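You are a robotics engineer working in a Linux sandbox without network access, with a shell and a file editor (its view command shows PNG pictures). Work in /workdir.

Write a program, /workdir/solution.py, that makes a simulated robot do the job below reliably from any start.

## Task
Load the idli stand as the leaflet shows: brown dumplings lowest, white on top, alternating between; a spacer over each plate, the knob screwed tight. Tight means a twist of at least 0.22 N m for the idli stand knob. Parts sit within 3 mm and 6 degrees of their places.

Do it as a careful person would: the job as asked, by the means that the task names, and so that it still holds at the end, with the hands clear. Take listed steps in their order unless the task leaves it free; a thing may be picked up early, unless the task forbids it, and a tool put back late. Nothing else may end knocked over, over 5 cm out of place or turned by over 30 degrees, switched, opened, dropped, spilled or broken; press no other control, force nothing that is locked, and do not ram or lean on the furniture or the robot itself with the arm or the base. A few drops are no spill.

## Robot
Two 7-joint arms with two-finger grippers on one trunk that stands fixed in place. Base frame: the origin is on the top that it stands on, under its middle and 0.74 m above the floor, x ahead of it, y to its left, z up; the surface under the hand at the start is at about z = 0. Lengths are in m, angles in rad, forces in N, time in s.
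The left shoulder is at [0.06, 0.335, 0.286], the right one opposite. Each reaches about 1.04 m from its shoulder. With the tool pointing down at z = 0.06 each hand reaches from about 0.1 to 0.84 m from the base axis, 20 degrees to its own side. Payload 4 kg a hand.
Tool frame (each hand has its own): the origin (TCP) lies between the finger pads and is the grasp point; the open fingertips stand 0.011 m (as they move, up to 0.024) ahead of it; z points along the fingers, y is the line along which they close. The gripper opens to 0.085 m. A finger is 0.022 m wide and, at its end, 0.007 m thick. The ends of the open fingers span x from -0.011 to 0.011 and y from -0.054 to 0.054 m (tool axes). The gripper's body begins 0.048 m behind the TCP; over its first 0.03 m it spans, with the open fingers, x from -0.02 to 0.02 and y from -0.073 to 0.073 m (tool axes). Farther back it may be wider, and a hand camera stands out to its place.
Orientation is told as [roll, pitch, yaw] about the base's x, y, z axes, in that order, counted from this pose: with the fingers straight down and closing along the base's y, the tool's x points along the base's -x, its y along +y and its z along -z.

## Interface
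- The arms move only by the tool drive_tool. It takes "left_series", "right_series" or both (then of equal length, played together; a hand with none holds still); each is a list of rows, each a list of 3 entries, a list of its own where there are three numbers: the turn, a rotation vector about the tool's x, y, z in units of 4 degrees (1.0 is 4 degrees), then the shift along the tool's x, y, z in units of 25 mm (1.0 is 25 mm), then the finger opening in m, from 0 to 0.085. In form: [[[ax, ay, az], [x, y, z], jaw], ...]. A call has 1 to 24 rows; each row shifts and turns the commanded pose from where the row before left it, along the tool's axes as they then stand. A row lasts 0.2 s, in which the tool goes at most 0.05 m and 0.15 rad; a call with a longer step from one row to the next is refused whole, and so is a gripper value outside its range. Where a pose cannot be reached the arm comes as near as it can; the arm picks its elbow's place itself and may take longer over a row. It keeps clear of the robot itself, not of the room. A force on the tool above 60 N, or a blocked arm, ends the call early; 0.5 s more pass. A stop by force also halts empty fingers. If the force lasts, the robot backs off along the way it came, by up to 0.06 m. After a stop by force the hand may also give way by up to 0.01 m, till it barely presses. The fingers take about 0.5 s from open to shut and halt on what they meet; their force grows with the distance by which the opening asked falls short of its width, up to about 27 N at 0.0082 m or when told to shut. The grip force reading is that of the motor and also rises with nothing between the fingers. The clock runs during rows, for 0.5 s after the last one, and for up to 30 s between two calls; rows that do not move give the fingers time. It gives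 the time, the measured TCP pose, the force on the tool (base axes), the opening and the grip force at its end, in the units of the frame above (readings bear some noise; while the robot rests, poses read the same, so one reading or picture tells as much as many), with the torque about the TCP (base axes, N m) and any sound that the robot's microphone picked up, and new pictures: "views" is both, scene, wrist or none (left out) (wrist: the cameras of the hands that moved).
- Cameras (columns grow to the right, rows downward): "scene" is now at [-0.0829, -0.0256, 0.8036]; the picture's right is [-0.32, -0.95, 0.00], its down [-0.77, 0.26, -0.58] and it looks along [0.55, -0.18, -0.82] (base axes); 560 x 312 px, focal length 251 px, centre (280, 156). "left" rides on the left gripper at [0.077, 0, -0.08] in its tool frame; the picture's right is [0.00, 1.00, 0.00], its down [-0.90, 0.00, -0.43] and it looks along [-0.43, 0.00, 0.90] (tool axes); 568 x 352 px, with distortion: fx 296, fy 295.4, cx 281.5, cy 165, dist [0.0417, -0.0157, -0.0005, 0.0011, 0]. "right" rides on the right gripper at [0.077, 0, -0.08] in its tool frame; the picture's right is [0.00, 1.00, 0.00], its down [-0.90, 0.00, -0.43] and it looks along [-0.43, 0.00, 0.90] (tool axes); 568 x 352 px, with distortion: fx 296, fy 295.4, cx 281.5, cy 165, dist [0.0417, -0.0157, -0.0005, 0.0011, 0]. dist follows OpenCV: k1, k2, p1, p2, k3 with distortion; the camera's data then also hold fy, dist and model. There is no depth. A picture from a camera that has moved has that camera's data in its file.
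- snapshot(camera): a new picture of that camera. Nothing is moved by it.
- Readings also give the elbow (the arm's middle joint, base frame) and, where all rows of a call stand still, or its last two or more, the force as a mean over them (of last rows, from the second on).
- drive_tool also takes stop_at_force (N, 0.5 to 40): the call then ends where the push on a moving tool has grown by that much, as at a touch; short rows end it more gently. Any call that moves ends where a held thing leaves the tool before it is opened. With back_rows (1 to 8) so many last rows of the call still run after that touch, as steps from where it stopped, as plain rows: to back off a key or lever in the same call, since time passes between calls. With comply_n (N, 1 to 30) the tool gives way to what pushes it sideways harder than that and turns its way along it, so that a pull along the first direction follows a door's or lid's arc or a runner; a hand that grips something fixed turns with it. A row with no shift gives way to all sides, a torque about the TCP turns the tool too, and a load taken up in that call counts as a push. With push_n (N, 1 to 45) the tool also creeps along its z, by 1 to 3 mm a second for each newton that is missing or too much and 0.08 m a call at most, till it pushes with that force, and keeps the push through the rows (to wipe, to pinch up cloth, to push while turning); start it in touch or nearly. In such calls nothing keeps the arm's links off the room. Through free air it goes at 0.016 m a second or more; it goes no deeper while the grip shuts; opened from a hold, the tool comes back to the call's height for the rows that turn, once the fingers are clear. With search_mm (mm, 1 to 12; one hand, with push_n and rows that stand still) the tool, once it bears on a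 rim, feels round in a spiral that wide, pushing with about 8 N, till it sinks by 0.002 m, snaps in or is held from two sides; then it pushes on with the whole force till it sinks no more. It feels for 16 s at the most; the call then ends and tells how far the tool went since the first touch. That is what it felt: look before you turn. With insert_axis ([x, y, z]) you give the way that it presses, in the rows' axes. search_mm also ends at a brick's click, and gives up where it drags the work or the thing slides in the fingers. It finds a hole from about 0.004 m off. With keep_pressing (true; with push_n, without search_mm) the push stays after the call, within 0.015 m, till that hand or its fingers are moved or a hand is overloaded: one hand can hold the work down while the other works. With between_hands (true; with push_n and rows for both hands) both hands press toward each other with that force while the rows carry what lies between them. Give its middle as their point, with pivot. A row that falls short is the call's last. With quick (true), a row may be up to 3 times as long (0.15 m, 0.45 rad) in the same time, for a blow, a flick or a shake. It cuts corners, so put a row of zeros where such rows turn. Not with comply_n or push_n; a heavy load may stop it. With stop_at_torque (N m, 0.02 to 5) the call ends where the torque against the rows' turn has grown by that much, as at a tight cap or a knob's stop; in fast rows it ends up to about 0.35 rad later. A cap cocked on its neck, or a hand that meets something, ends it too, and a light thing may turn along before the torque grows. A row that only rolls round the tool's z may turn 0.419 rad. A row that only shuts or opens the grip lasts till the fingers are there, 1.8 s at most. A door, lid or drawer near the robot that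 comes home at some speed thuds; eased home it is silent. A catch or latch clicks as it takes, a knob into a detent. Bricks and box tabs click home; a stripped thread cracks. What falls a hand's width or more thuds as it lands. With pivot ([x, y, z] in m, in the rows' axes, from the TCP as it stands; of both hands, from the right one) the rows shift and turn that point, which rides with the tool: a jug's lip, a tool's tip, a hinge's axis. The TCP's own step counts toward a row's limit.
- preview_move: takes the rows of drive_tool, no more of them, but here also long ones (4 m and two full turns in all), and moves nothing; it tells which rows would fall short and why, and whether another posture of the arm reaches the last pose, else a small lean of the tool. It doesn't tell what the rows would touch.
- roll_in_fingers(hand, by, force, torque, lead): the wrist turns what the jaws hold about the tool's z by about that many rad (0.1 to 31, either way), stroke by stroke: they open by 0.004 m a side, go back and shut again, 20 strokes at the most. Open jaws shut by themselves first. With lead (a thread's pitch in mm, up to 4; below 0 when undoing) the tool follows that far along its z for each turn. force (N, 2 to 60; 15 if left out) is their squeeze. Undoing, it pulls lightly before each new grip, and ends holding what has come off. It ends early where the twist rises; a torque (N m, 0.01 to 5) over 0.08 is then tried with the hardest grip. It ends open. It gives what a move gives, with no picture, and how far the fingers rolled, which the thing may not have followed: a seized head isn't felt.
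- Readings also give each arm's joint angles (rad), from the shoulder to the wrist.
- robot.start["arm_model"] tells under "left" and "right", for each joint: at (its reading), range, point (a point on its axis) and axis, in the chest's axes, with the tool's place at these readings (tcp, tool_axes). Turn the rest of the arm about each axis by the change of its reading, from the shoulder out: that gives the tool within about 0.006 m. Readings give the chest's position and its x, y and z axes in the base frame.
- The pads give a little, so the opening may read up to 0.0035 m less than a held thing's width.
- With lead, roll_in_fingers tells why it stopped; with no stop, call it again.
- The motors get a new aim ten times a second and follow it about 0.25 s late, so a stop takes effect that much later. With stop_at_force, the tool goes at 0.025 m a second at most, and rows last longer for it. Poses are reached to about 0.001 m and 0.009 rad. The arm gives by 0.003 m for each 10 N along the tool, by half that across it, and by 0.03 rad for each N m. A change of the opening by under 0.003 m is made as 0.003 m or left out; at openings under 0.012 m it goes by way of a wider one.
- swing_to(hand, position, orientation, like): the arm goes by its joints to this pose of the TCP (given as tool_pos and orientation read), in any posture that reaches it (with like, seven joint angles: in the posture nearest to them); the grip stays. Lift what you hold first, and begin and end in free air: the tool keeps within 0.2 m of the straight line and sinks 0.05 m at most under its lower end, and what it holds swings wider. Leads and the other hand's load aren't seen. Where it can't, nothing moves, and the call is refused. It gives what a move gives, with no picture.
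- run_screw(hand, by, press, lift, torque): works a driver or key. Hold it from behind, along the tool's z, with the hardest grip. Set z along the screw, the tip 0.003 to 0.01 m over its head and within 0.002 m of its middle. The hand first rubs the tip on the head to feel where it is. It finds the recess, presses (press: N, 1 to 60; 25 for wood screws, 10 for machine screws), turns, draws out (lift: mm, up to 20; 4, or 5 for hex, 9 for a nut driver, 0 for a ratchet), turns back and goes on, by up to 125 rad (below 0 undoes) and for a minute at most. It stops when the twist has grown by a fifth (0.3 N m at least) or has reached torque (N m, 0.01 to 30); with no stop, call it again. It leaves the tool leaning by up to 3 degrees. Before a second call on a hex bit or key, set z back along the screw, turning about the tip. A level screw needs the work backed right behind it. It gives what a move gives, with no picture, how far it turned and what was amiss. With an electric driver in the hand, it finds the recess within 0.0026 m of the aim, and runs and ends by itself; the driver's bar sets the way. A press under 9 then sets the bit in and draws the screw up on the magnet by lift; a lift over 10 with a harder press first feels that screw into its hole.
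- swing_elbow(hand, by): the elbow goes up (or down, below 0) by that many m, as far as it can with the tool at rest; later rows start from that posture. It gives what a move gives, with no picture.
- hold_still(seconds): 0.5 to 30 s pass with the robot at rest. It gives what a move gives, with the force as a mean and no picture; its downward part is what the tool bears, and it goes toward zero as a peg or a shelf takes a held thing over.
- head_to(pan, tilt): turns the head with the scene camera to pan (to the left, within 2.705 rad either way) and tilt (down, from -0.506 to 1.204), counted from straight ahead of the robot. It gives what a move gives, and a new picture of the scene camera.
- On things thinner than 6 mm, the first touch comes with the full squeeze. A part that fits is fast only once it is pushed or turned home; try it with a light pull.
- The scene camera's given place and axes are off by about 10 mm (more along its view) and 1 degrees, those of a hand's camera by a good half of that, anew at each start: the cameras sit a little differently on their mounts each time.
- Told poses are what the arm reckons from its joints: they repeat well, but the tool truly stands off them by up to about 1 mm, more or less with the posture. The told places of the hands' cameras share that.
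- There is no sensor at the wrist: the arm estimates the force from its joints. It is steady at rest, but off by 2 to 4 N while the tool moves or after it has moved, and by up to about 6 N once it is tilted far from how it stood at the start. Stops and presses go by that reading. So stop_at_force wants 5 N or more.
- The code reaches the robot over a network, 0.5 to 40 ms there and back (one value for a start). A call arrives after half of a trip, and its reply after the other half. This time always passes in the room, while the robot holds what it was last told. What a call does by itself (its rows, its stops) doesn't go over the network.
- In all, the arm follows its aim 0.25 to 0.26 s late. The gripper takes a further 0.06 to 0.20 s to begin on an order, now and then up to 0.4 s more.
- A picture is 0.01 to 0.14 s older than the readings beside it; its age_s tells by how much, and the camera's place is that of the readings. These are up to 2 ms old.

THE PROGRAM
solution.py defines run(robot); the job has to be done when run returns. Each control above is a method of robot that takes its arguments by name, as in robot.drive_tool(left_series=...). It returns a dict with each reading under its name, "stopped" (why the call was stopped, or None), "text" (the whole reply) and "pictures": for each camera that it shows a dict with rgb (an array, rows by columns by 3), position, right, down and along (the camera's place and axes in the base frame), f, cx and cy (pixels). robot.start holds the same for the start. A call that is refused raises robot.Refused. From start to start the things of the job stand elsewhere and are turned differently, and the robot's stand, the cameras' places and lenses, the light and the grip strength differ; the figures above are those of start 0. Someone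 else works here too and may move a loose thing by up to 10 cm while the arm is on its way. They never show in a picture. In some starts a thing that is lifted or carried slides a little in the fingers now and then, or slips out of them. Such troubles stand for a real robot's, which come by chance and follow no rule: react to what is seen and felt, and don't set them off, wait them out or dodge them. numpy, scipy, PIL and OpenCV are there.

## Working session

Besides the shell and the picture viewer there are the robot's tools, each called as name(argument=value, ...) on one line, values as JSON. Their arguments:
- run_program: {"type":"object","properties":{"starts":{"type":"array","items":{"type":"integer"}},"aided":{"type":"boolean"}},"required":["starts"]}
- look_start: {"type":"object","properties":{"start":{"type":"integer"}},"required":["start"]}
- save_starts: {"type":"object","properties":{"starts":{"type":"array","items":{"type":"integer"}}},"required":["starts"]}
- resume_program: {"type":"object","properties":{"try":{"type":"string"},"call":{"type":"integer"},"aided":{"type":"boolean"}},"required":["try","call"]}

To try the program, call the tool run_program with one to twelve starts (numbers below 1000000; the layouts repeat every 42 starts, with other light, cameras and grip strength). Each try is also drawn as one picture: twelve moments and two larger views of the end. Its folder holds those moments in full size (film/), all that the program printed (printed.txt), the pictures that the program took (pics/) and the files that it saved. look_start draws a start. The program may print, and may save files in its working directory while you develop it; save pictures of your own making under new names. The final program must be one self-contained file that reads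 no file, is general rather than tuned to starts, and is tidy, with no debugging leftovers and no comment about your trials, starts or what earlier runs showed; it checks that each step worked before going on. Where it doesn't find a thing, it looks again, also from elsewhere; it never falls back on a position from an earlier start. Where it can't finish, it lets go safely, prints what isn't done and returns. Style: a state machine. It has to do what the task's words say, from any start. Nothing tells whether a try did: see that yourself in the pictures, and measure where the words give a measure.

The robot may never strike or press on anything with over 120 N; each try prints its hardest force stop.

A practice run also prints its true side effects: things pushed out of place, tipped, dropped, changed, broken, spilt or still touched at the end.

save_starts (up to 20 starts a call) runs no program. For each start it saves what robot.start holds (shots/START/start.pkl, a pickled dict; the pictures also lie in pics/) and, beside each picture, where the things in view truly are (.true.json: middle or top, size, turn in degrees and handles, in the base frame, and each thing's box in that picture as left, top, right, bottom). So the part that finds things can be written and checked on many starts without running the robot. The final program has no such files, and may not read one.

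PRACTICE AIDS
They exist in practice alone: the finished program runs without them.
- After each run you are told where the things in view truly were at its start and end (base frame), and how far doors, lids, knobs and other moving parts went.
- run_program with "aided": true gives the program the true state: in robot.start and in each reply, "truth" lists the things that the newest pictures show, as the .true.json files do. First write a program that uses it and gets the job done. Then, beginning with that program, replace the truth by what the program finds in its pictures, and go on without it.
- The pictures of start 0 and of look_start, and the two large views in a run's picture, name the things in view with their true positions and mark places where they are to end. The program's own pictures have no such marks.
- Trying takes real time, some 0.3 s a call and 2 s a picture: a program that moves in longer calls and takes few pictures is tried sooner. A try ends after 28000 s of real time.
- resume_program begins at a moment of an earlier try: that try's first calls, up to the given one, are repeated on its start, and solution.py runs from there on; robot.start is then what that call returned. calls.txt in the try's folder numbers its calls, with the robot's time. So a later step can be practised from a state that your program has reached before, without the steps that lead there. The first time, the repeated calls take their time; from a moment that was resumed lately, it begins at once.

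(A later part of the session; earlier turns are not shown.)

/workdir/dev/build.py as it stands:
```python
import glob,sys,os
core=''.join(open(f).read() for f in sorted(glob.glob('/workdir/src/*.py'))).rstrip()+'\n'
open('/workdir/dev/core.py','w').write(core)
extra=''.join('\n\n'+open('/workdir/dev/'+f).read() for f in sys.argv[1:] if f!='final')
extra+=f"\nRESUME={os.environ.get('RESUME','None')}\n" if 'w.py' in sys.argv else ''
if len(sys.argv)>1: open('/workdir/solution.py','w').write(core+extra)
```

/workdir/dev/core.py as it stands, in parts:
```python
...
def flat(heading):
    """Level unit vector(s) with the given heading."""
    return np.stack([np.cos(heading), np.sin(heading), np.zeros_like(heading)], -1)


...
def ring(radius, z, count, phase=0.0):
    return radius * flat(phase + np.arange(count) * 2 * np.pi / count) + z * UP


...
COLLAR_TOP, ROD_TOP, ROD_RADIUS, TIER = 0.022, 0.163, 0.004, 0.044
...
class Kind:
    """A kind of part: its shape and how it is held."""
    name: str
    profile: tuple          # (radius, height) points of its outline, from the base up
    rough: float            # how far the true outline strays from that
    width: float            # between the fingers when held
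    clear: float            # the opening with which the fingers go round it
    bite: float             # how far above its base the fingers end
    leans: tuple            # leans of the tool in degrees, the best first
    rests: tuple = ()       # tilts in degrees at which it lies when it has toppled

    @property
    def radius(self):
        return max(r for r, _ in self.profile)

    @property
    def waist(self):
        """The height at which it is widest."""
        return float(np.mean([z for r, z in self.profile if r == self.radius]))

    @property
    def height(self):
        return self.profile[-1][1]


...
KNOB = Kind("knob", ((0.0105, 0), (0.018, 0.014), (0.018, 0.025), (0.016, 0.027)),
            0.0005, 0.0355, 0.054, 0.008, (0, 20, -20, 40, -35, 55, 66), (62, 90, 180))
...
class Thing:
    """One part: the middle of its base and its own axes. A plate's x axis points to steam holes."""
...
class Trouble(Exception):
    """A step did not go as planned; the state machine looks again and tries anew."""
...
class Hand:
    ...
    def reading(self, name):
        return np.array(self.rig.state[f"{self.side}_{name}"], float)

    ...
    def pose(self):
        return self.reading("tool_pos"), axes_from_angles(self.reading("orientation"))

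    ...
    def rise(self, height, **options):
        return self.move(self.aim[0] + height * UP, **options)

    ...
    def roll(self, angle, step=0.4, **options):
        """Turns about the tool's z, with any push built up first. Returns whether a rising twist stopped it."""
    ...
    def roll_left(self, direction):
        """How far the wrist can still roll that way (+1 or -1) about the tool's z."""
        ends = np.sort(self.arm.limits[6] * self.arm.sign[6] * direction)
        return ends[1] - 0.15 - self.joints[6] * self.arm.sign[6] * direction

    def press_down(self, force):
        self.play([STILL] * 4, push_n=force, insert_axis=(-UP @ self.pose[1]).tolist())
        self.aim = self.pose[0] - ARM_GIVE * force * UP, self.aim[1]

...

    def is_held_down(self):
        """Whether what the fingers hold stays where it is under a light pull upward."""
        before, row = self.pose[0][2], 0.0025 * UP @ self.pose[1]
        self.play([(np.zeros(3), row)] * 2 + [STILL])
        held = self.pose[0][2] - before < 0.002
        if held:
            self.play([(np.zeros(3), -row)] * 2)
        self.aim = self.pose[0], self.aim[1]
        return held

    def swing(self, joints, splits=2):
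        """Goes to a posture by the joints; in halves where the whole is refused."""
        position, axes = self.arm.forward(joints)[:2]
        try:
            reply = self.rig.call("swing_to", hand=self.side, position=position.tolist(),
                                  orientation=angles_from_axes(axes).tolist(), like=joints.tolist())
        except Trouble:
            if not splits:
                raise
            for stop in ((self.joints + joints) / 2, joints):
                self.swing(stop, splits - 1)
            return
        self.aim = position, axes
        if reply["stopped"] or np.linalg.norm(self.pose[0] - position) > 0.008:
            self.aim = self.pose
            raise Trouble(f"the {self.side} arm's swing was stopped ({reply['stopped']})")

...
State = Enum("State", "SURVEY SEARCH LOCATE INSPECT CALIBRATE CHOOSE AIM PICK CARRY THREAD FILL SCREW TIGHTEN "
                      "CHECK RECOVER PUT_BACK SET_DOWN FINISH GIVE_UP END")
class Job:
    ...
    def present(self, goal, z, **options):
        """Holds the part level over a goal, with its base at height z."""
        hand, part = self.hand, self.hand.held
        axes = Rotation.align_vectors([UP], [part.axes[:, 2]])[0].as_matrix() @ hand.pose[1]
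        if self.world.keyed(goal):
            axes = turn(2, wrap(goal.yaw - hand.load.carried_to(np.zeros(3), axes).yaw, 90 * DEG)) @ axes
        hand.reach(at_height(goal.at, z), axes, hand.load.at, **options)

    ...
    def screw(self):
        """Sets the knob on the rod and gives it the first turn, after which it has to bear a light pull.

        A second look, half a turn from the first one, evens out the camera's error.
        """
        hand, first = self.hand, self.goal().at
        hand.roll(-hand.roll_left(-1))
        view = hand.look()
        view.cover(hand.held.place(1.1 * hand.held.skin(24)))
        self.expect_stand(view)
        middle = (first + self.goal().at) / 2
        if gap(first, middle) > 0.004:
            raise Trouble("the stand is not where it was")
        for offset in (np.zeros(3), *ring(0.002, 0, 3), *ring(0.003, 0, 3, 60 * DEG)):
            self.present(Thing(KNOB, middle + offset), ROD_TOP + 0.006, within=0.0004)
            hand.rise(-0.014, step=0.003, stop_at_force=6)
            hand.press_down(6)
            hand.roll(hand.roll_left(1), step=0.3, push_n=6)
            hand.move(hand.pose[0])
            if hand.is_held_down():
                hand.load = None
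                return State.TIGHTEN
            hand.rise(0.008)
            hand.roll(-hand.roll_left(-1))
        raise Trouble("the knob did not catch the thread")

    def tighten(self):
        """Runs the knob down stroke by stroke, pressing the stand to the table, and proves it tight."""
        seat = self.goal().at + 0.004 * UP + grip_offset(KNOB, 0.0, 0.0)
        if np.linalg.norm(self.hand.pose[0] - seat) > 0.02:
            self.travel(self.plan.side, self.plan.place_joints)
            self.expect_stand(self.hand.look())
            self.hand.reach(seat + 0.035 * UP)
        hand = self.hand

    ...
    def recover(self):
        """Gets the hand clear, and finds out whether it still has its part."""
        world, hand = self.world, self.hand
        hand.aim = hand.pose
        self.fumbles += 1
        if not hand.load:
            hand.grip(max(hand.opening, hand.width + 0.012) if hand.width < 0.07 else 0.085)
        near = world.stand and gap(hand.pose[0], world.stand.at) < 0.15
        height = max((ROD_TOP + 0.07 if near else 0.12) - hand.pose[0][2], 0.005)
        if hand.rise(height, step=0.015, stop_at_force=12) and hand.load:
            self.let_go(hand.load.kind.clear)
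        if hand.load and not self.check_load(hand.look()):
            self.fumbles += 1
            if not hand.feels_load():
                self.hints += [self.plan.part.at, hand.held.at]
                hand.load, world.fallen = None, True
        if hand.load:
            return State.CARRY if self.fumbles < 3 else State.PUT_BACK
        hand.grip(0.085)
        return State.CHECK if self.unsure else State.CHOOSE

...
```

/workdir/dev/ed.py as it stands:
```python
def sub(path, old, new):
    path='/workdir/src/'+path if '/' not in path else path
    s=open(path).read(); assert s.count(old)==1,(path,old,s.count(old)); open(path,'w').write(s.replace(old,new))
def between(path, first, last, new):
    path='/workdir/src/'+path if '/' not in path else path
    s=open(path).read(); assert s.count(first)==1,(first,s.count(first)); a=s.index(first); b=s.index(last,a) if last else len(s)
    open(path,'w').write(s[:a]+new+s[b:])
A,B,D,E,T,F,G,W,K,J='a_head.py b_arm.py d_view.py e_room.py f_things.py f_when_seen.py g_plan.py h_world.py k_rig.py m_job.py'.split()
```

resume_program(try="051_start19", call=626, aided=true)

```text
start 19: the program ran to its end; ended at 1010 s after 33 calls; force stops 0; side effects: idli knob is still touched; picture: runs/052_start19/film.png
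truly, at the start (base frame, m): idli stand foot middle [0.267, 0.178, 0.081], turned 88.0 degrees; idli plate middle [0.221, 0.4, 0.013], turned -101.0 degrees; ragi dumpling middle [0.243, -0.009, 0.021], turned -85.0 degrees; ragi dumpling middle [0.317, -0.072, 0.021], turned -48.0 degrees; ragi dumpling middle [0.39, -0.134, 0.021], turned -11.0 degrees; ragi dumpling middle [0.26, -0.213, 0.021], turned 26.0 degrees; idli plate middle [0.431, 0.379, 0.013], turned -88.0 degrees; brass spacer middle [0.103, 0.093, 0.009], turned -98.0 degrees; ragi dumpling middle [0.379, 0.002, 0.021], turned 63.0 degrees; rice dumpling middle [0.249, -0.077, 0.021], turned 100.0 degrees; ragi dumpling middle [0.322, -0.139, 0.021], turned 137.0 degrees; rice dumpling middle [0.395, -0.202, 0.021], turned 174.0 degrees; idli plate middle [0.356, 0.658, 0.013], turned 89.0 degrees; brass spacer middle [0.445, 0.133, 0.009], turned -35.0 degrees; rice dumpling middle [0.311, -0.004, 0.021], turned -149.0 degrees; rice dumpling middle [0.384, -0.066, 0.021], turned -112.0 degrees
truly, at the end (base frame, m): idli stand foot middle [0.195, 0.134, 0.088], turned 92.0 degrees; idli plate middle [0.194, 0.134, 0.042], turned -61.0 degrees; brass spacer middle [0.194, 0.134, 0.152], turned 121.0 degrees; ragi dumpling middle [0.18, 0.089, 0.048], turned -78.0 degrees; idli plate middle [0.195, 0.134, 0.086], turned -16.0 degrees; rice dumpling middle [0.235, 0.156, 0.092], turned -161.0 degrees; idli plate middle [0.195, 0.134, 0.13], turned -61.0 degrees; rice dumpling middle [0.156, 0.111, 0.092], turned -97.0 degrees; rice dumpling middle [0.183, 0.089, 0.136], turned -43.0 degrees; rice dumpling middle [0.151, 0.147, 0.136], turned -174.0 degrees; idli stand knob middle [0.195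, 0.134, 0.183], turned -130.0 degrees; dumpling tray middle [0.319, -0.105, 0.005], turned -85.0 degrees; leaflet middle [0.619, 0.129, 0.133], turned -90.0 degrees
start z 197.5 F 0.3 |  z 200.1 F 0.0 |  z 202.1 F -0.6 |  z 204.1 F -0.7 |  z 205.7 F -0.8 |  z 207.7 F -0.4 | 
 z 206.0 F 0.5 |  z 203.8 F 0.0 |  z 201.7 F 0.4 |  z 200.0 F 0.9 |  z 198.2 F 1.1 | 
back z 197.9 F 0.2 | 
dab z 192.4 F 1.4 | press z 192.3 F 5.8 | rolled z 190.9 F 8.3 | eased z 191.1 F -5.9 | 
 z 191.1 F -13.6 |  z 193.1 F -13.5 |  z 195.7 F -14.1 |  z 197.3 F -14.2 |  z 199.0 F -13.3 |  z 205.3 F -14.3 |  z 206.6 F -14.3 | 
 z 204.5 F -12.8 |  z 203.0 F -13.8 |  z 201.1 F -13.8 |  z 199.3 F -13.1 |  z 196.7 F -13.6 |  z 194.6 F -13.2 |  z 193.1 F -14.1 | 
old test z 198.1 F -14.3 |
```

resume_program(try="047_start14", call=710, aided=true)

```text
start 14: the program ran to its end; ended at 1273 s after 33 calls; force stops 0; side effects: idli knob is still touched; picture: runs/053_start14/film.png
truly, at the start (base frame, m): idli stand foot middle [0.353, 0.234, 0.081], turned -100.0 degrees; idli plate middle [0.235, 0.427, 0.013], turned -89.0 degrees; brass spacer middle [0.247, 0.234, 0.009], turned -145.0 degrees; ragi dumpling middle [0.321, 0.088, 0.021], turned -108.0 degrees; ragi dumpling middle [0.366, 0.002, 0.021], turned -71.0 degrees; ragi dumpling middle [0.41, -0.083, 0.021], turned -34.0 degrees; ragi dumpling middle [0.26, -0.107, 0.021], turned 3.0 degrees; idli plate middle [0.457, 0.416, 0.013], turned -89.0 degrees; brass spacer middle [0.159, 0.193, 0.009], turned -144.0 degrees; ragi dumpling middle [0.451, 0.047, 0.021], turned 40.0 degrees; rice dumpling middle [0.301, 0.023, 0.021], turned 77.0 degrees; ragi dumpling middle [0.345, -0.063, 0.021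], turned 114.0 degrees; rice dumpling middle [0.39, -0.148, 0.021], turned 151.0 degrees; idli plate middle [0.251, 0.68, 0.013], turned 147.0 degrees; brass spacer middle [0.064, 0.096, 0.009], turned -118.0 degrees; rice dumpling middle [0.386, 0.067, 0.021], turned -172.0 degrees
truly, at the end (base frame, m): idli stand foot middle [0.345, 0.233, 0.081], turned 72.0 degrees; idli plate middle [0.345, 0.233, 0.079], turned 110.0 degrees; ragi dumpling middle [0.327, 0.191, 0.085], turned 93.0 degrees; idli plate middle [0.345, 0.232, 0.035], turned 66.0 degrees; ragi dumpling middle [0.363, 0.187, 0.041], turned -93.0 degrees; rice dumpling middle [0.303, 0.218, 0.129], turned -85.0 degrees; idli plate middle [0.346, 0.233, 0.123], turned -115.0 degrees; brass spacer middle [0.345, 0.233, 0.145], turned -22.0 degrees; rice dumpling middle [0.386, 0.213, 0.085], turned 7.0 degrees; rice dumpling middle [0.363, 0.19, 0.129], turned -22.0 degrees; rice dumpling middle [0.389, 0.249, 0.129], turned -29.0 degrees; rice dumpling middle [0.331, 0.275, 0.129], turned -177.0 degrees; idli stand knob middle [0.35, 0.233, 0.182], turned -6.0 degrees; dumpling tray middle [0.355, -0.03, 0.005], turned -108.0 degrees; leaflet middle [0.665, 0.199, 0.133], turned -90.0 degrees
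start z 198.0 F 0.4 |  z 200.5 F 0.2 |  z 202.3 F 0.2 |  z 204.3 F 0.0 |  z 206.3 F 0.3 |  z 208.8 F 1.2 | 
 z 206.1 F 0.3 |  z 203.7 F 1.0 |  z 202.5 F 1.6 |  z 200.1 F 1.8 |  z 197.4 F 1.8 | 
back z 198.7 F 1.2 | 
dab z 192.8 F 2.3 | press z 192.7 F 6.1 | rolled z 193.0 F 5.0 | eased z 193.0 F 0.2 | 
 z 193.7 F -0.5 |  z 196.1 F -0.8 |  z 198.4 F -0.3 |  z 200.6 F -0.3 |  z 202.6 F -0.8 |  z 204.9 F -1.0 |  z 206.3 F -1.3 | 
 z 204.5 F -1.6 |  z 202.6 F -0.8 |  z 200.1 F -0.5 |  z 198.7 F -0.5 |  z 195.9 F -0.2 |  z 194.5 F -0.2 |  z 193.0 F 1.5 | 
old test z 197.7 F -1.2 |
```

```bash
cd /workdir/dev; cat > /tmp/e.py <<'E'
from ed import *
between(K,'    def is_held_down(self):','    def swing(self, joints, splits=2):','''    def is_held_down(self, in_the_air):
        """Whether what the fingers hold resists a light pull; `in_the_air` is what the tool bears when it does not."""
        for _ in range(5):
            self.rise(0.003)
            if self.bears > in_the_air + 7:
                self.rise(-0.003)
                return True
        return False

''')
sub(K,'''    @property
    def held(self):''','''    @property
    def bears(self):
        """The downward force on the tool."""
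        return -self.reading("ft_force")[2]

    @property
    def held(self):''')
between(J,'        for offset in (np.zeros(3), *ring(0.002','    def tighten(self):','''        aside = 0.0015 * min(self.tries // 2, 1) * flat(2.4 * self.tries)
        self.present(Thing(KNOB, middle + aside), ROD_TOP + 0.006, within=0.0004)
        in_the_air = hand.bears
        hand.rise(-0.014, step=0.003, stop_at_force=6)
        hand.press_down(6)
        hand.roll(hand.roll_left(1), step=0.3, push_n=6)
        if not hand.is_held_down(in_the_air):
            raise Trouble("the knob did not catch the thread")
        hand.load = None
        return State.TIGHTEN

''')
sub(J,"- hand.pose[0][2], 0.005)\n        if hand.rise(height, step=0.015, stop_at_force=12)","- hand.pose[0][2], 0.01)\n        if hand.rise(height, step=0.015, stop_at_force=10)")
E
./py /tmp/e.py; RESUME="('051_start19',19,'CHECK','right')" ./py build.py w.py; sed -n 602,606p ../runs/051_start19/calls.txt
```

```text
602 940.8 s drive_tool
603 942.3 s drive_tool
604 942.3 s snapshot
605 945.4 s swing_to
606 947.7 s swing_to
```

resume_program(try="051_start19", call=603, aided=true)

```text
start 19: the program ran to its end; ended at 1144 s after 87 calls; force stops 0; side effects: none; picture: runs/054_start19/film.png
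truly, at the start (base frame, m): idli stand foot middle [0.267, 0.178, 0.081], turned 88.0 degrees; idli plate middle [0.221, 0.4, 0.013], turned -101.0 degrees; ragi dumpling middle [0.243, -0.009, 0.021], turned -85.0 degrees; ragi dumpling middle [0.317, -0.072, 0.021], turned -48.0 degrees; ragi dumpling middle [0.39, -0.134, 0.021], turned -11.0 degrees; ragi dumpling middle [0.26, -0.213, 0.021], turned 26.0 degrees; idli plate middle [0.431, 0.379, 0.013], turned -88.0 degrees; brass spacer middle [0.103, 0.093, 0.009], turned -98.0 degrees; ragi dumpling middle [0.379, 0.002, 0.021], turned 63.0 degrees; rice dumpling middle [0.249, -0.077, 0.021], turned 100.0 degrees; ragi dumpling middle [0.322, -0.139, 0.021], turned 137.0 degrees; rice dumpling middle [0.395, -0.202, 0.021], turned 174.0 degrees; idli plate middle [0.356, 0.658, 0.013], turned 89.0 degrees; brass spacer middle [0.445, 0.133, 0.009], turned -35.0 degrees; rice dumpling middle [0.311, -0.004, 0.021], turned -149.0 degrees; rice dumpling middle [0.384, -0.066, 0.021], turned -112.0 degrees
truly, at the end (base frame, m): idli stand foot middle [0.196, 0.134, 0.081], turned 84.0 degrees; idli plate middle [0.195, 0.134, 0.035], turned -69.0 degrees; brass spacer middle [0.196, 0.134, 0.145], turned 113.0 degrees; ragi dumpling middle [0.176, 0.091, 0.04], turned -86.0 degrees; ragi dumpling middle [0.179, 0.175, 0.084], turned -38.0 degrees; idli plate middle [0.196, 0.133, 0.079], turned -24.0 degrees; rice dumpling middle [0.214, 0.176, 0.128], turned -147.0 degrees; idli plate middle [0.196, 0.133, 0.123], turned -69.0 degrees; rice dumpling middle [0.178, 0.091, 0.128], turned -51.0 degrees; rice dumpling middle [0.155, 0.153, 0.128], turned 178.0 degrees; rice dumpling middle [0.239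, 0.115, 0.128], turned -98.0 degrees; idli stand knob middle [0.196, 0.134, 0.169], turned 96.0 degrees; dumpling tray middle [0.319, -0.105, 0.005], turned -85.0 degrees
The idli stand is loaded and its knob is tight.
tilted []
done 19 troubles 0 real 143
```

```bash
cd /workdir/dev; ./py build.py w.py; tail -2 ../solution.py
```

```text
RESUME=None
```

run_program(starts=[47,57,58,60,62,63,64,66,67,68,69,70], aided=true)

```text
start 47: the program ran to its end; ended at 1389 s after 785 calls; force stops 0; side effects: none; picture: runs/055_start47/film.png
truly, at the start (base frame, m): idli stand foot middle [0.345, -0.219, 0.081], turned -104.0 degrees; idli plate middle [0.155, -0.108, 0.013], turned -87.0 degrees; brass spacer middle [0.169, -0.236, 0.009], turned -152.0 degrees; ragi dumpling middle [0.234, -0.381, 0.021], turned -92.0 degrees; ragi dumpling middle [0.3, -0.451, 0.021], turned -55.0 degrees; ragi dumpling middle [0.366, -0.521, 0.021], turned -18.0 degrees; idli plate middle [0.396, -0.022, 0.013], turned -91.0 degrees; brass spacer middle [0.47, -0.243, 0.009], turned 127.0 degrees; ragi dumpling middle [0.37, -0.385, 0.021], turned 56.0 degrees; rice dumpling middle [0.232, -0.449, 0.021], turned 93.0 degrees; ragi dumpling middle [0.298, -0.519, 0.021], turned 130.0 degrees; rice dumpling middle [0.364, -0.589, 0.021], turned 167.0 degrees; idli plate middle [0.407, 0.198, 0.013], turned -174.0 degrees; brass spacer middle [0.238, -0.309, 0.009], turned -56.0 degrees; rice dumpling middle [0.302, -0.383, 0.021], turned -156.0 degrees; rice dumpling middle [0.368, -0.453, 0.021], turned -119.0 degrees
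truly, at the end (base frame, m): idli stand foot middle [0.345, -0.218, 0.081], turned -101.0 degrees; idli plate middle [0.345, -0.218, 0.079], turned -124.0 degrees; brass spacer middle [0.345, -0.218, 0.145], turned -136.0 degrees; ragi dumpling middle [0.319, -0.254, 0.04], turned -29.0 degrees; ragi dumpling middle [0.382, -0.245, 0.04], turned -38.0 degrees; ragi dumpling middle [0.353, -0.263, 0.084], turned 111.0 degrees; idli plate middle [0.345, -0.218, 0.035], turned -80.0 degrees; rice dumpling middle [0.308, -0.189, 0.128], turned 134.0 degrees; rice dumpling middle [0.383, -0.243, 0.128], turned 147.0 degrees; idli plate middle [0.345, -0.218, 0.123], turned 100.0 degrees; rice dumpling middle [0.3, -0.225, 0.084], turned -114.0 degrees; rice dumpling middle [0.39, -0.209, 0.084], turned -133.0 degrees; rice dumpling middle [0.318, -0.255, 0.128], turned -37.0 degrees; rice dumpling middle [0.372, -0.181, 0.128], turned -24.0 degrees; idli stand knob middle [0.345, -0.218, 0.169], turned -9.0 degrees; dumpling tray middle [0.299, -0.485, 0.005], turned -92.0 degrees
CARRY: the brown dumpling does not sit in the fingers as it did
CHECK: brown dumpling of tier 2 is not seen in its place
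CARRY: the right arm's swing was stopped (stopped (right hand): the held thing left the tool; the commanded pose is now the measured one)
PICK: the white dumpling slipped
CARRY: the right arm's swing was stopped (stopped (right hand): the held thing left the tool; the commanded pose is now the measured one)
CARRY: the white dumpling does not sit in the fingers as it did
CHECK: white dumpling of tier 3 is not seen in its place
PICK: the white dumpling slipped
The idli stand is loaded and its knob is tight.
tilted []
done 19 troubles 8 real 1060

start 57: the program ran to its end; ended at 1109 s after 612 calls; force stops 0; side effects: none; picture: runs/055_start57/film.png
truly, at the start (base frame, m): idli stand foot middle [0.351, 0.132, 0.081], turned -103.0 degrees; idli plate middle [0.285, 0.325, 0.013], turned -90.0 degrees; brass spacer middle [0.134, -0.04, 0.009], turned 82.0 degrees; ragi dumpling middle [0.315, -0.053, 0.021], turned -89.0 degrees; ragi dumpling middle [0.384, -0.12, 0.021], turned -52.0 degrees; ragi dumpling middle [0.453, -0.187, 0.021], turned -15.0 degrees; ragi dumpling middle [0.318, -0.257, 0.021], turned 22.0 degrees; idli plate middle [0.47, 0.33, 0.013], turned -70.0 degrees; brass spacer middle [0.199, 0.064, 0.009], turned -152.0 degrees; ragi dumpling middle [0.451, -0.051, 0.021], turned 59.0 degrees; rice dumpling middle [0.316, -0.121, 0.021], turned 96.0 degrees; ragi dumpling middle [0.385, -0.188, 0.021], turned 133.0 degrees; rice dumpling middle [0.454, -0.255, 0.021], turned 170.0 degrees; idli plate middle [0.298, 0.589, 0.013], turned 124.0 degrees; rice dumpling middle [0.383, -0.052, 0.021], turned -153.0 degrees; rice dumpling middle [0.452, -0.119, 0.021], turned -116.0 degrees
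truly, at the end (base frame, m): idli stand foot middle [0.352, 0.134, 0.081], turned -102.0 degrees; idli plate middle [0.352, 0.134, 0.079], turned -76.0 degrees; brass spacer middle [0.352, 0.134, 0.145], turned 103.0 degrees; ragi dumpling middle [0.376, 0.173, 0.084], turned 25.0 degrees; idli plate middle [0.352, 0.134, 0.035], turned -30.0 degrees; rice dumpling middle [0.34, 0.18, 0.128], turned -155.0 degrees; rice dumpling middle [0.396, 0.146, 0.128], turned 171.0 degrees; idli plate middle [0.352, 0.134, 0.123], turned 58.0 degrees; rice dumpling middle [0.391, 0.111, 0.084], turned -95.0 degrees; rice dumpling middle [0.307, 0.125, 0.128], turned 19.0 degrees; rice dumpling middle [0.362, 0.091, 0.128], turned 77.0 degrees; idli stand knob middle [0.352, 0.134, 0.169], turned 70.0 degrees
CALIBRATE: the plate to measure the camera by is not where it was
The idli stand is loaded and its knob is tight.
tilted []
done 19 troubles 1 real 881

start 58: the program ran to its end; ended at 1177 s after 703 calls; force stops 0; side effects: none; picture: runs/055_start58/film.png
truly, at the start (base frame, m): idli stand foot middle [0.537, -0.035, 0.081], turned -179.0 degrees; idli plate middle [0.721, 0.084, 0.013], turned 162.0 degrees; brass spacer middle [0.463, 0.127, 0.009], turned -72.0 degrees; ragi dumpling middle [0.349, -0.027, 0.021], turned -173.0 degrees; ragi dumpling middle [0.29, -0.102, 0.021], turned -136.0 degrees; ragi dumpling middle [0.231, -0.178, 0.021], turned -99.0 degrees; ragi dumpling middle [0.146, -0.052, 0.021], turned -62.0 degrees; idli plate middle [0.73, -0.17, 0.013], turned -160.0 degrees; brass spacer middle [0.455, 0.059, 0.009], turned 103.0 degrees; ragi dumpling middle [0.366, -0.161, 0.021], turned -25.0 degrees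; rice dumpling middle [0.281, -0.035, 0.021], turned 12.0 degrees; ragi dumpling middle [0.222, -0.111, 0.021], turned 49.0 degrees; rice dumpling middle [0.163, -0.187, 0.021], turned 86.0 degrees; idli plate middle [0.97, -0.098, 0.013], turned -63.0 degrees; brass spacer middle [0.166, 0.084, 0.009], turned -89.0 degrees; rice dumpling middle [0.357, -0.094, 0.021], turned 123.0 degrees
truly, at the end (base frame, m): idli stand foot middle [0.536, -0.036, 0.081], turned 178.0 degrees; idli plate middle [0.535, -0.036, 0.035], turned -161.0 degrees; brass spacer middle [0.535, -0.037, 0.101], turned -105.0 degrees; ragi dumpling middle [0.557, 0.005, 0.041], turned -114.0 degrees; idli plate middle [0.535, -0.037, 0.079], turned -115.0 degrees; brass spacer middle [0.535, -0.037, 0.057], turned 90.0 degrees; ragi dumpling middle [0.493, -0.016, 0.041], turned -158.0 degrees; rice dumpling middle [0.555, 0.004, 0.128], turned -65.0 degrees; idli plate middle [0.536, -0.037, 0.123], turned 19.0 degrees; rice dumpling middle [0.492, -0.053, 0.084], turned 41.0 degrees; rice dumpling middle [0.494, -0.017, 0.128], turned -113.0 degrees; rice dumpling middle [0.516, -0.077, 0.128], turned -166.0 degrees; rice dumpling middle [0.577, -0.058, 0.128], turned -11.0 degrees; idli stand knob middle [0.536, -0.036, 0.169], turned 128.0 degrees; leaflet middle [0.558, -0.365, 0.133], turned 180.0 degrees
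CARRY: the brown dumpling does not sit in the fingers as it did
CHECK: brown dumpling of tier 2 is not seen in its place
CHECK: white dumpling of tier 3 has to be set right
The idli stand is loaded and its knob is tight.
tilted []
done 19 troubles 3 real 888

start 60: the program ran to its end; ended at 1116 s after 611 calls; force stops 0; side effects: none; picture: runs/055_start60/film.png
truly, at the start (base frame, m): idli stand foot middle [0.333, 0.131, 0.081], turned -104.0 degrees; idli plate middle [0.258, 0.358, 0.013], turned -92.0 degrees; brass spacer middle [0.186, 0.126, 0.009], turned 49.0 degrees; ragi dumpling middle [0.265, -0.046, 0.021], turned -86.0 degrees; ragi dumpling middle [0.338, -0.109, 0.021], turned -49.0 degrees; ragi dumpling middle [0.41, -0.172, 0.021], turned -12.0 degrees; ragi dumpling middle [0.28, -0.249, 0.021], turned 25.0 degrees; idli plate middle [0.474, 0.353, 0.013], turned -70.0 degrees; brass spacer middle [0.447, 0.072, 0.009], turned 13.0 degrees; ragi dumpling middle [0.401, -0.036, 0.021], turned 62.0 degrees; rice dumpling middle [0.27, -0.114, 0.021], turned 99.0 degrees; ragi dumpling middle [0.343, -0.177, 0.021], turned 136.0 degrees; rice dumpling middle [0.415, -0.239, 0.021], turned 173.0 degrees; idli plate middle [0.261, 0.627, 0.013], turned 51.0 degrees; brass spacer middle [0.102, -0.145, 0.009], turned 13.0 degrees; rice dumpling middle [0.333, -0.041, 0.021], turned -150.0 degrees
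truly, at the end (base frame, m): idli stand foot middle [0.333, 0.132, 0.081], turned -101.0 degrees; idli plate middle [0.333, 0.132, 0.035], turned -150.0 degrees; idli plate middle [0.333, 0.132, 0.079], turned -105.0 degrees; rice dumpling middle [0.289, 0.145, 0.128], turned 85.0 degrees; ragi dumpling middle [0.311, 0.172, 0.084], turned -103.0 degrees; rice dumpling middle [0.377, 0.122, 0.128], turned -164.0 degrees; idli plate middle [0.333, 0.133, 0.123], turned 120.0 degrees; brass spacer middle [0.333, 0.132, 0.145], turned 50.0 degrees; rice dumpling middle [0.321, 0.089, 0.128], turned -73.0 degrees; rice dumpling middle [0.345, 0.177, 0.128], turned 124.0 degrees; idli stand knob middle [0.333, 0.132, 0.169], turned -104.0 degrees
The idli stand is loaded and its knob is tight.
tilted []
done 19 troubles 0 real 890

start 62: the program ran to its end; ended at 1028 s after 582 calls; force stops 0; side effects: none; picture: runs/055_start62/film.png
truly, at the start (base frame, m): idli stand foot middle [0.326, 0.129, 0.081], turned -51.0 degrees; idli plate middle [0.431, 0.321, 0.013], turned -133.0 degrees; brass spacer middle [0.37, 0.025, 0.009], turned 59.0 degrees; ragi dumpling middle [0.192, 0.015, 0.021], turned -125.0 degrees; ragi dumpling middle [0.209, -0.079, 0.021], turned -88.0 degrees; ragi dumpling middle [0.226, -0.174, 0.021], turned -51.0 degrees; ragi dumpling middle [0.076, -0.152, 0.021], turned -14.0 degrees; idli plate middle [0.554, 0.175, 0.013], turned -130.0 degrees; brass spacer middle [0.242, 0.24, 0.009], turned 72.0 degrees; ragi dumpling middle [0.304, -0.062, 0.021], turned 23.0 degrees; rice dumpling middle [0.154, -0.04, 0.021], turned 60.0 degrees; ragi dumpling middle [0.17, -0.135, 0.021], turned 97.0 degrees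; rice dumpling middle [0.187, -0.23, 0.021], turned 134.0 degrees; idli plate middle [0.662, 0.405, 0.013], turned 54.0 degrees; brass spacer middle [0.143, 0.166, 0.009], turned 151.0 degrees; rice dumpling middle [0.248, -0.023, 0.021], turned 171.0 degrees
truly, at the end (base frame, m): idli stand foot middle [0.328, 0.127, 0.081], turned -57.0 degrees; idli plate middle [0.328, 0.127, 0.035], turned -100.0 degrees; ragi dumpling middle [0.336, 0.172, 0.084], turned 62.0 degrees; ragi dumpling middle [0.32, 0.082, 0.084], turned -151.0 degrees; idli plate middle [0.328, 0.127, 0.079], turned -55.0 degrees; rice dumpling middle [0.303, 0.164, 0.128], turned 66.0 degrees; ragi dumpling middle [0.354, 0.089, 0.04], turned 19.0 degrees; rice dumpling middle [0.365, 0.153, 0.128], turned -70.0 degrees; idli plate middle [0.328, 0.127, 0.123], turned -10.0 degrees; brass spacer middle [0.328, 0.127, 0.145], turned -144.0 degrees; rice dumpling middle [0.373, 0.118, 0.084], turned 141.0 degrees; rice dumpling middle [0.291, 0.101, 0.128], turned -112.0 degrees; rice dumpling middle [0.354, 0.09, 0.128], turned -74.0 degrees; idli stand knob middle [0.328, 0.127, 0.169], turned -70.0 degrees; leaflet middle [0.498, -0.158, 0.133], turned -135.0 degrees
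The idli stand is loaded and its knob is tight.
tilted []
done 19 troubles 0 real 818

start 63: the program ran to its end; ended at 1212 s after 736 calls; force stops 0; side effects: none; picture: runs/055_start63/film.png
truly, at the start (base frame, m): idli stand foot middle [0.427, 0.143, 0.081], turned 97.0 degrees; idli plate middle [0.239, 0.352, 0.013], turned 100.0 degrees; brass spacer middle [0.232, 0.526, 0.009], turned 20.0 degrees; ragi dumpling middle [0.301, 0.002, 0.021], turned -86.0 degrees; ragi dumpling middle [0.374, -0.061, 0.021], turned -49.0 degrees; ragi dumpling middle [0.447, -0.123, 0.021], turned -12.0 degrees; ragi dumpling middle [0.317, -0.202, 0.021], turned 25.0 degrees; idli plate middle [0.448, 0.331, 0.013], turned -86.0 degrees; brass spacer middle [0.313, 0.218, 0.009], turned -35.0 degrees; ragi dumpling middle [0.437, 0.012, 0.021], turned 62.0 degrees; rice dumpling middle [0.306, -0.066, 0.021], turned 99.0 degrees; ragi dumpling middle [0.38, -0.128, 0.021], turned 136.0 degrees; rice dumpling middle [0.453, -0.191, 0.021], turned 173.0 degrees; idli plate middle [0.442, 0.603, 0.013], turned -54.0 degrees; brass spacer middle [0.306, 0.165, 0.009], turned 13.0 degrees; rice dumpling middle [0.369, 0.007, 0.021], turned -150.0 degrees
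truly, at the end (base frame, m): idli plate middle [0.483, 0.161, 0.079], turned 31.0 degrees; idli plate middle [0.482, 0.162, 0.035], turned -103.0 degrees; rice dumpling middle [0.46, 0.2, 0.128], turned 142.0 degrees; rice dumpling middle [0.505, 0.122, 0.128], turned -154.0 degrees; idli plate middle [0.483, 0.161, 0.123], turned -105.0 degrees; rice dumpling middle [0.443, 0.137, 0.128], turned -43.0 degrees; idli stand knob middle [0.483, 0.162, 0.169], turned 35.0 degrees
AIM: the stand is not where it was
CARRY: the brown dumpling does not sit in the fingers as it did
CHECK: brown dumpling of tier 1 is not seen in its place
The idli stand is loaded and its knob is tight.
tilted []
done 19 troubles 3 real 937

start 64: the program ran to its end; ended at 1605 s after 730 calls; force stops 0; side effects: none; picture: runs/055_start64/film.png
truly, at the start (base frame, m): idli stand foot middle [0.441, 0.159, 0.081], turned 78.0 degrees; idli plate middle [0.745, 0.066, 0.013], turned -178.0 degrees; brass spacer middle [0.515, -0.029, 0.009], turned 19.0 degrees; ragi dumpling middle [0.406, -0.028, 0.021], turned -173.0 degrees; ragi dumpling middle [0.348, -0.104, 0.021], turned -136.0 degrees; ragi dumpling middle [0.289, -0.18, 0.021], turned -99.0 degrees; ragi dumpling middle [0.204, -0.054, 0.021], turned -62.0 degrees; idli plate middle [0.684, -0.146, 0.013], turned -159.0 degrees; brass spacer middle [0.593, 0.126, 0.009], turned -103.0 degrees; ragi dumpling middle [0.424, -0.163, 0.021], turned -25.0 degrees; rice dumpling middle [0.339, -0.036, 0.021], turned 12.0 degrees; ragi dumpling middle [0.28, -0.113, 0.021], turned 49.0 degrees; rice dumpling middle [0.221, -0.189, 0.021], turned 86.0 degrees; idli plate middle [1.002, -0.066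, 0.013], turned 168.0 degrees; brass spacer middle [0.219, 0.102, 0.009], turned -108.0 degrees; rice dumpling middle [0.415, -0.095, 0.021], turned 123.0 degrees
truly, at the end (base frame, m): idli stand foot middle [0.44, 0.158, 0.081], turned 78.0 degrees; idli plate middle [0.439, 0.159, 0.035], turned -122.0 degrees; brass spacer middle [0.44, 0.158, 0.101], turned 55.0 degrees; ragi dumpling middle [0.484, 0.168, 0.041], turned -165.0 degrees; ragi dumpling middle [0.428, 0.203, 0.041], turned -45.0 degrees; ragi dumpling middle [0.464, 0.196, 0.085], turned 3.0 degrees; idli plate middle [0.44, 0.158, 0.079], turned -77.0 degrees; ragi dumpling middle [0.449, 0.113, 0.041], turned -35.0 degrees; rice dumpling middle [0.401, 0.182, 0.085], turned 54.0 degrees; ragi dumpling middle [0.528, 0.215, 0.013], turned -160.0 degrees; rice dumpling middle [0.221, -0.189, 0.021], turned 86.0 degrees; idli plate middle [1.002, -0.066, 0.013], turned 168.0 degrees; brass spacer middle [0.219, 0.102, 0.009], turned -108.0 degrees; rice dumpling middle [0.36, -0.105, 0.021], turned 121.0 degrees; rice dumpling middle [0.356, -0.171, 0.021], turned 160.0 degrees; rice dumpling middle [0.271, -0.045, 0.021], turned -163.0 degrees
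PICK: the spacer slipped
CARRY: the right arm's swing was stopped (stopped (right hand): the held thing left the tool; the commanded pose is now the measured one)
CHOOSE: no way found to place brown dumpling of tier 2
PICK: the brown dumpling is not where it was
CHOOSE: no way found to place brown dumpling of tier 2
CHOOSE: no way found to place brown dumpling of tier 2
CHOOSE: no way found to place brown dumpling of tier 2
CHOOSE: no way found to place brown dumpling of tier 2
CHOOSE: no way found to place brown dumpling of tier 2
CHOOSE: no way found to place brown dumpling of tier 2
CHOOSE: no way found to place brown dumpling of tier 2
CHOOSE: no way found to place brown dumpling of tier 2
CHOOSE: no way found to place brown dumpling of tier 2
CHOOSE: no way found to place brown dumpling of tier 2
CHOOSE: no way found to place brown dumpling of tier 2
Not done: brown dumpling of tier 2 and the 8 steps after it.
tilted [('brown dumpling', [528.0, 215.0, -3.5], 135)]
done 10 troubles 15 real 1146

start 66: the program ran to its end; ended at 1589 s after 902 calls; force stops 0; side effects: none; picture: runs/055_start66/film.png
truly, at the start (base frame, m): idli stand foot middle [0.4, 0.243, 0.081], turned 98.0 degrees; idli plate middle [0.235, 0.444, 0.013], turned -81.0 degrees; brass spacer middle [0.129, 0.202, 0.009], turned -7.0 degrees; ragi dumpling middle [0.361, 0.088, 0.021], turned -105.0 degrees; ragi dumpling middle [0.409, 0.004, 0.021], turned -68.0 degrees; ragi dumpling middle [0.457, -0.079, 0.021], turned -31.0 degrees; ragi dumpling middle [0.308, -0.109, 0.021], turned 6.0 degrees; idli plate middle [0.47, 0.43, 0.013], turned -70.0 degrees; ragi dumpling middle [0.492, 0.053, 0.021], turned 43.0 degrees; rice dumpling middle [0.343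, 0.022, 0.021], turned 80.0 degrees; ragi dumpling middle [0.392, -0.061, 0.021], turned 117.0 degrees; rice dumpling middle [0.44, -0.145, 0.021], turned 154.0 degrees; idli plate middle [0.439, 0.657, 0.013], turned 162.0 degrees; rice dumpling middle [0.427, 0.07, 0.021], turned -169.0 degrees; rice dumpling middle [0.475, -0.013, 0.021], turned -132.0 degrees; rice dumpling middle [0.326, -0.044, 0.021], turned -95.0 degrees
truly, at the end (base frame, m): idli stand foot middle [0.4, 0.244, 0.081], turned 96.0 degrees; idli plate middle [0.399, 0.244, 0.079], turned -118.0 degrees; brass spacer middle [0.4, 0.244, 0.145], turned 18.0 degrees; ragi dumpling middle [0.379, 0.203, 0.04], turned 31.0 degrees; ragi dumpling middle [0.386, 0.288, 0.084], turned -4.0 degrees; idli plate middle [0.401, 0.244, 0.035], turned -73.0 degrees; rice dumpling middle [0.422, 0.285, 0.128], turned 152.0 degrees; idli plate middle [0.4, 0.244, 0.123], turned 107.0 degrees; rice dumpling middle [0.356, 0.23, 0.084], turned 166.0 degrees; rice dumpling middle [0.36, 0.265, 0.128], turned -9.0 degrees; rice dumpling middle [0.378, 0.204, 0.128], turned -2.0 degrees; rice dumpling middle [0.44, 0.224, 0.128], turned -36.0 degrees; idli stand knob middle [0.4, 0.244, 0.169], turned -139.0 degrees; dumpling tray middle [0.4, -0.028, 0.005], turned -105.0 degrees
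CHECK: plate of tier 2 has to be set right
CARRY: the left arm's swing was stopped (stopped (left hand): the held thing left the tool; the commanded pose is now the measured one)
CARRY: the white dumpling does not sit in the fingers as it did
CHECK: white dumpling of tier 2 is not seen in its place
CARRY: the white dumpling does not sit in the fingers as it did
CHECK: white dumpling of tier 2 is not seen in its place
PICK: the spacer slipped
PICK: the spacer slipped
CARRY: the left arm's swing was stopped (stopped (left hand): the held thing left the tool; the commanded pose is now the measured one)
The idli stand is loaded and its knob is tight.
tilted []
done 19 troubles 9 real 1150

start 67: the program ran to its end; ended at 1547 s after 881 calls; force stops 0; side effects: none; picture: runs/055_start67/film.png
truly, at the start (base frame, m): idli stand foot middle [0.358, 0.119, 0.081], turned -93.0 degrees; idli plate middle [0.253, 0.351, 0.013], turned -106.0 degrees; ragi dumpling middle [0.297, -0.036, 0.021], turned -87.0 degrees; ragi dumpling middle [0.368, -0.101, 0.021], turned -50.0 degrees; ragi dumpling middle [0.44, -0.165, 0.021], turned -13.0 degrees; ragi dumpling middle [0.307, -0.24, 0.021], turned 24.0 degrees; idli plate middle [0.47, 0.33, 0.013], turned -70.0 degrees; brass spacer middle [0.279, 0.221, 0.009], turned -156.0 degrees; ragi dumpling middle [0.433, -0.029, 0.021], turned 61.0 degrees; rice dumpling middle [0.3, -0.104, 0.021], turned 98.0 degrees; ragi dumpling middle [0.372, -0.169, 0.021], turned 135.0 degrees; rice dumpling middle [0.443, -0.233, 0.021], turned 172.0 degrees; idli plate middle [0.398, 0.608, 0.013], turned -76.0 degrees; brass spacer middle [0.236, 0.131, 0.009], turned 89.0 degrees; rice dumpling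 middle [0.365, -0.033, 0.021], turned -151.0 degrees; rice dumpling middle [0.436, -0.097, 0.021], turned -114.0 degrees
truly, at the end (base frame, m): idli stand foot middle [0.357, 0.121, 0.081], turned -87.0 degrees; idli plate middle [0.356, 0.121, 0.079], turned 148.0 degrees; idli plate middle [0.357, 0.121, 0.035], turned -78.0 degrees; rice dumpling middle [0.317, 0.146, 0.128], turned 85.0 degrees; rice dumpling middle [0.394, 0.097, 0.128], turned -133.0 degrees; idli plate middle [0.356, 0.121, 0.123], turned -168.0 degrees; rice dumpling middle [0.33, 0.083, 0.128], turned -100.0 degrees; rice dumpling middle [0.383, 0.16, 0.128], turned 87.0 degrees; idli stand knob middle [0.357, 0.121, 0.169], turned -57.0 degrees
CARRY: the left arm's swing was stopped (stopped (left hand): the held thing left the tool; the commanded pose is now the measured one)
CARRY: the brown dumpling does not sit in the fingers as it did
CHECK: brown dumpling of tier 2 is not seen in its place
PICK: the spacer slipped
CARRY: the left arm's swing was stopped (stopped (left hand): the held thing left the tool; the commanded pose is now the measured one)
The idli stand is loaded and its knob is tight.
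tilted []
done 19 troubles 5 real 1132

start 68: the program ran to its end; ended at 1077 s after 627 calls; force stops 0; side effects: none; picture: runs/055_start68/film.png
truly, at the start (base frame, m): idli stand foot middle [0.538, -0.128, 0.081], turned -85.0 degrees; idli plate middle [0.699, 0.05, 0.013], turned -171.0 degrees; brass spacer middle [0.563, 0.089, 0.009], turned -51.0 degrees; ragi dumpling middle [0.36, -0.046, 0.021], turned 173.0 degrees; ragi dumpling middle [0.284, -0.105, 0.021], turned -150.0 degrees; ragi dumpling middle [0.209, -0.164, 0.021], turned -113.0 degrees; ragi dumpling middle [0.157, -0.021, 0.021], turned -76.0 degrees; idli plate middle [0.745, -0.153, 0.013], turned -171.0 degrees; brass spacer middle [0.436, 0.211, 0.009], turned -138.0 degrees; ragi dumpling middle [0.344, -0.181, 0.021], turned -39.0 degrees; rice dumpling middle [0.292, -0.038, 0.021], turned -2.0 degrees; ragi dumpling middle [0.217, -0.097, 0.021], turned 35.0 degrees; rice dumpling middle [0.141, -0.156, 0.021], turned 72.0 degrees; idli plate middle [0.999, -0.059, 0.013], turned 16.0 degrees; brass spacer middle [0.365, 0.135, 0.009], turned 24.0 degrees; rice dumpling middle [0.352, -0.113, 0.021], turned 109.0 degrees
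truly, at the end (base frame, m): idli stand foot middle [0.539, -0.128, 0.081], turned -117.0 degrees; idli plate middle [0.539, -0.128, 0.079], turned 150.0 degrees; idli plate middle [0.539, -0.129, 0.035], turned 105.0 degrees; brass spacer middle [0.539, -0.128, 0.145], turned 130.0 degrees; rice dumpling middle [0.561, -0.088, 0.128], turned -4.0 degrees; rice dumpling middle [0.516, -0.169, 0.128], turned 49.0 degrees; idli plate middle [0.539, -0.128, 0.123], turned -74.0 degrees; rice dumpling middle [0.552, -0.173, 0.084], turned 151.0 degrees; rice dumpling middle [0.498, -0.105, 0.128], turned 172.0 degrees; rice dumpling middle [0.579, -0.15, 0.128], turned -31.0 degrees; idli stand knob middle [0.539, -0.128, 0.169], turned 59.0 degrees; leaflet middle [0.495, -0.368, 0.133], turned 179.0 degrees
CHECK: brown dumpling of tier 2 has to be set right
The idli stand is loaded and its knob is tight.
tilted []
done 19 troubles 1 real 880

start 69: the program ran to its end; ended at 1463 s after 784 calls; force stops 0; side effects: none; picture: runs/055_start69/film.png
truly, at the start (base frame, m): idli stand foot middle [0.413, -0.044, 0.081], turned 1.0 degrees; idli plate middle [0.196, -0.101, 0.013], turned -4.0 degrees; brass spacer middle [0.427, -0.22, 0.009], turned 113.0 degrees; ragi dumpling middle [0.581, -0.057, 0.021], turned 2.0 degrees; ragi dumpling middle [0.646, 0.014, 0.021], turned 39.0 degrees; ragi dumpling middle [0.712, 0.084, 0.021], turned 76.0 degrees; ragi dumpling middle [0.784, -0.05, 0.021], turned 113.0 degrees; idli plate middle [0.215, 0.116, 0.013], turned 9.0 degrees; brass spacer middle [0.503, 0.129, 0.009], turned 79.0 degrees; ragi dumpling middle [0.576, 0.079, 0.021], turned 150.0 degrees; rice dumpling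 middle [0.649, -0.054, 0.021], turned -173.0 degrees; ragi dumpling middle [0.714, 0.016, 0.021], turned -136.0 degrees; rice dumpling middle [0.78, 0.086, 0.021], turned -99.0 degrees; idli plate middle [0.001, 0.159, 0.013], turned 90.0 degrees; brass spacer middle [0.501, 0.07, 0.009], turned -10.0 degrees; rice dumpling middle [0.578, 0.011, 0.021], turned -62.0 degrees
truly, at the end (base frame, m): idli stand foot middle [0.411, -0.044, 0.081], turned 5.0 degrees; idli plate middle [0.411, -0.044, 0.035], turned -40.0 degrees; brass spacer middle [0.411, -0.044, 0.145], turned 104.0 degrees; ragi dumpling middle [0.365, -0.048, 0.04], turned 13.0 degrees; ragi dumpling middle [0.382, -0.08, 0.084], turned 169.0 degrees; idli plate middle [0.411, -0.044, 0.079], turned 4.0 degrees; rice dumpling middle [0.446, -0.076, 0.084], turned -100.0 degrees; ragi dumpling middle [0.416, -0.091, 0.041], turned -21.0 degrees; rice dumpling middle [0.456, -0.042, 0.128], turned 4.0 degrees; idli plate middle [0.411, -0.044, 0.123], turned 49.0 degrees; rice dumpling middle [0.407, 0.0, 0.128], turned 47.0 degrees; rice dumpling middle [0.366, -0.048, 0.128], turned 151.0 degrees; rice dumpling middle [0.415, -0.091, 0.128], turned 172.0 degrees; idli stand knob middle [0.411, -0.044, 0.169], turned -77.0 degrees; leaflet middle [0.464, 0.316, 0.133], turned -2.0 degrees
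PICK: the fingers did not shut on the knob
PICK: the way down to the knob has to be planned anew
CARRY: the right arm's swing was stopped (stopped (right hand): the held thing left the tool; the commanded pose is now the measured one)
PICK: the fingers did not shut on the spacer
CARRY: the white dumpling does not sit in the fingers as it did
CHECK: white dumpling of tier 3 is not seen in its place
PICK: the white dumpling is not where it was
PICK: the white dumpling is not where it was
The idli stand is loaded and its knob is tight.
tilted [('spacer', [411.0, -44.0, 136.0], 180)]
done 19 troubles 8 real 1150

start 70: the program ran to its end; ended at 1305 s after 707 calls; force stops 0; side effects: none; picture: runs/055_start70/film.png
truly, at the start (base frame, m): idli stand foot middle [0.335, 0.148, 0.081], turned -138.0 degrees; idli plate middle [0.293, 0.384, 0.013], turned 4.0 degrees; ragi dumpling middle [0.206, 0.033, 0.021], turned -132.0 degrees; ragi dumpling middle [0.211, -0.063, 0.021], turned -95.0 degrees; ragi dumpling middle [0.217, -0.159, 0.021], turned -58.0 degrees; ragi dumpling middle [0.07, -0.119, 0.021], turned -21.0 degrees; idli plate middle [0.522, 0.23, 0.013], turned -122.0 degrees; ragi dumpling middle [0.307, -0.057, 0.021], turned 16.0 degrees; rice dumpling middle [0.161, -0.017, 0.021], turned 53.0 degrees; ragi dumpling middle [0.166, -0.113, 0.021], turned 90.0 degrees; rice dumpling middle [0.172, -0.209, 0.021], turned 127.0 degrees; idli plate middle [0.585, 0.53, 0.013], turned 150.0 degrees; rice dumpling middle [0.257, -0.012, 0.021], turned 164.0 degrees; rice dumpling middle [0.262, -0.108, 0.021], turned -159.0 degrees; rice dumpling middle [0.115, -0.068, 0.021], turned -122.0 degrees; rice dumpling middle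 [0.121, -0.164, 0.021], turned -85.0 degrees
truly, at the end (base frame, m): idli stand foot middle [0.334, 0.148, 0.081], turned -136.0 degrees; idli plate middle [0.335, 0.148, 0.079], turned 46.0 degrees; brass spacer middle [0.334, 0.149, 0.145], turned -81.0 degrees; ragi dumpling middle [0.335, 0.103, 0.084], turned -159.0 degrees; idli plate middle [0.334, 0.148, 0.035], turned -90.0 degrees; rice dumpling middle [0.38, 0.149, 0.084], turned 114.0 degrees; ragi dumpling middle [0.367, 0.116, 0.04], turned -56.0 degrees; rice dumpling middle [0.367, 0.181, 0.128], turned 150.0 degrees; idli plate middle [0.335, 0.148, 0.123], turned 91.0 degrees; rice dumpling middle [0.302, 0.18, 0.128], turned -24.0 degrees; rice dumpling middle [0.304, 0.115, 0.128], turned -97.0 degrees; rice dumpling middle [0.368, 0.117, 0.128], turned -93.0 degrees; idli stand knob middle [0.334, 0.148, 0.169], turned 43.0 degrees
PICK: the way down to the plate has to be planned anew
PICK: the way down to the spacer has to be planned anew
PICK: the spacer slipped
CARRY: the right arm's swing was stopped (stopped (right hand): the held thing left the tool; the commanded pose is now the measured one)
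CHECK: white dumpling of tier 3 has to be set right
PICK: the white dumpling slipped
The idli stand is loaded and its knob is tight.
tilted []
done 19 troubles 6 real 1057
```

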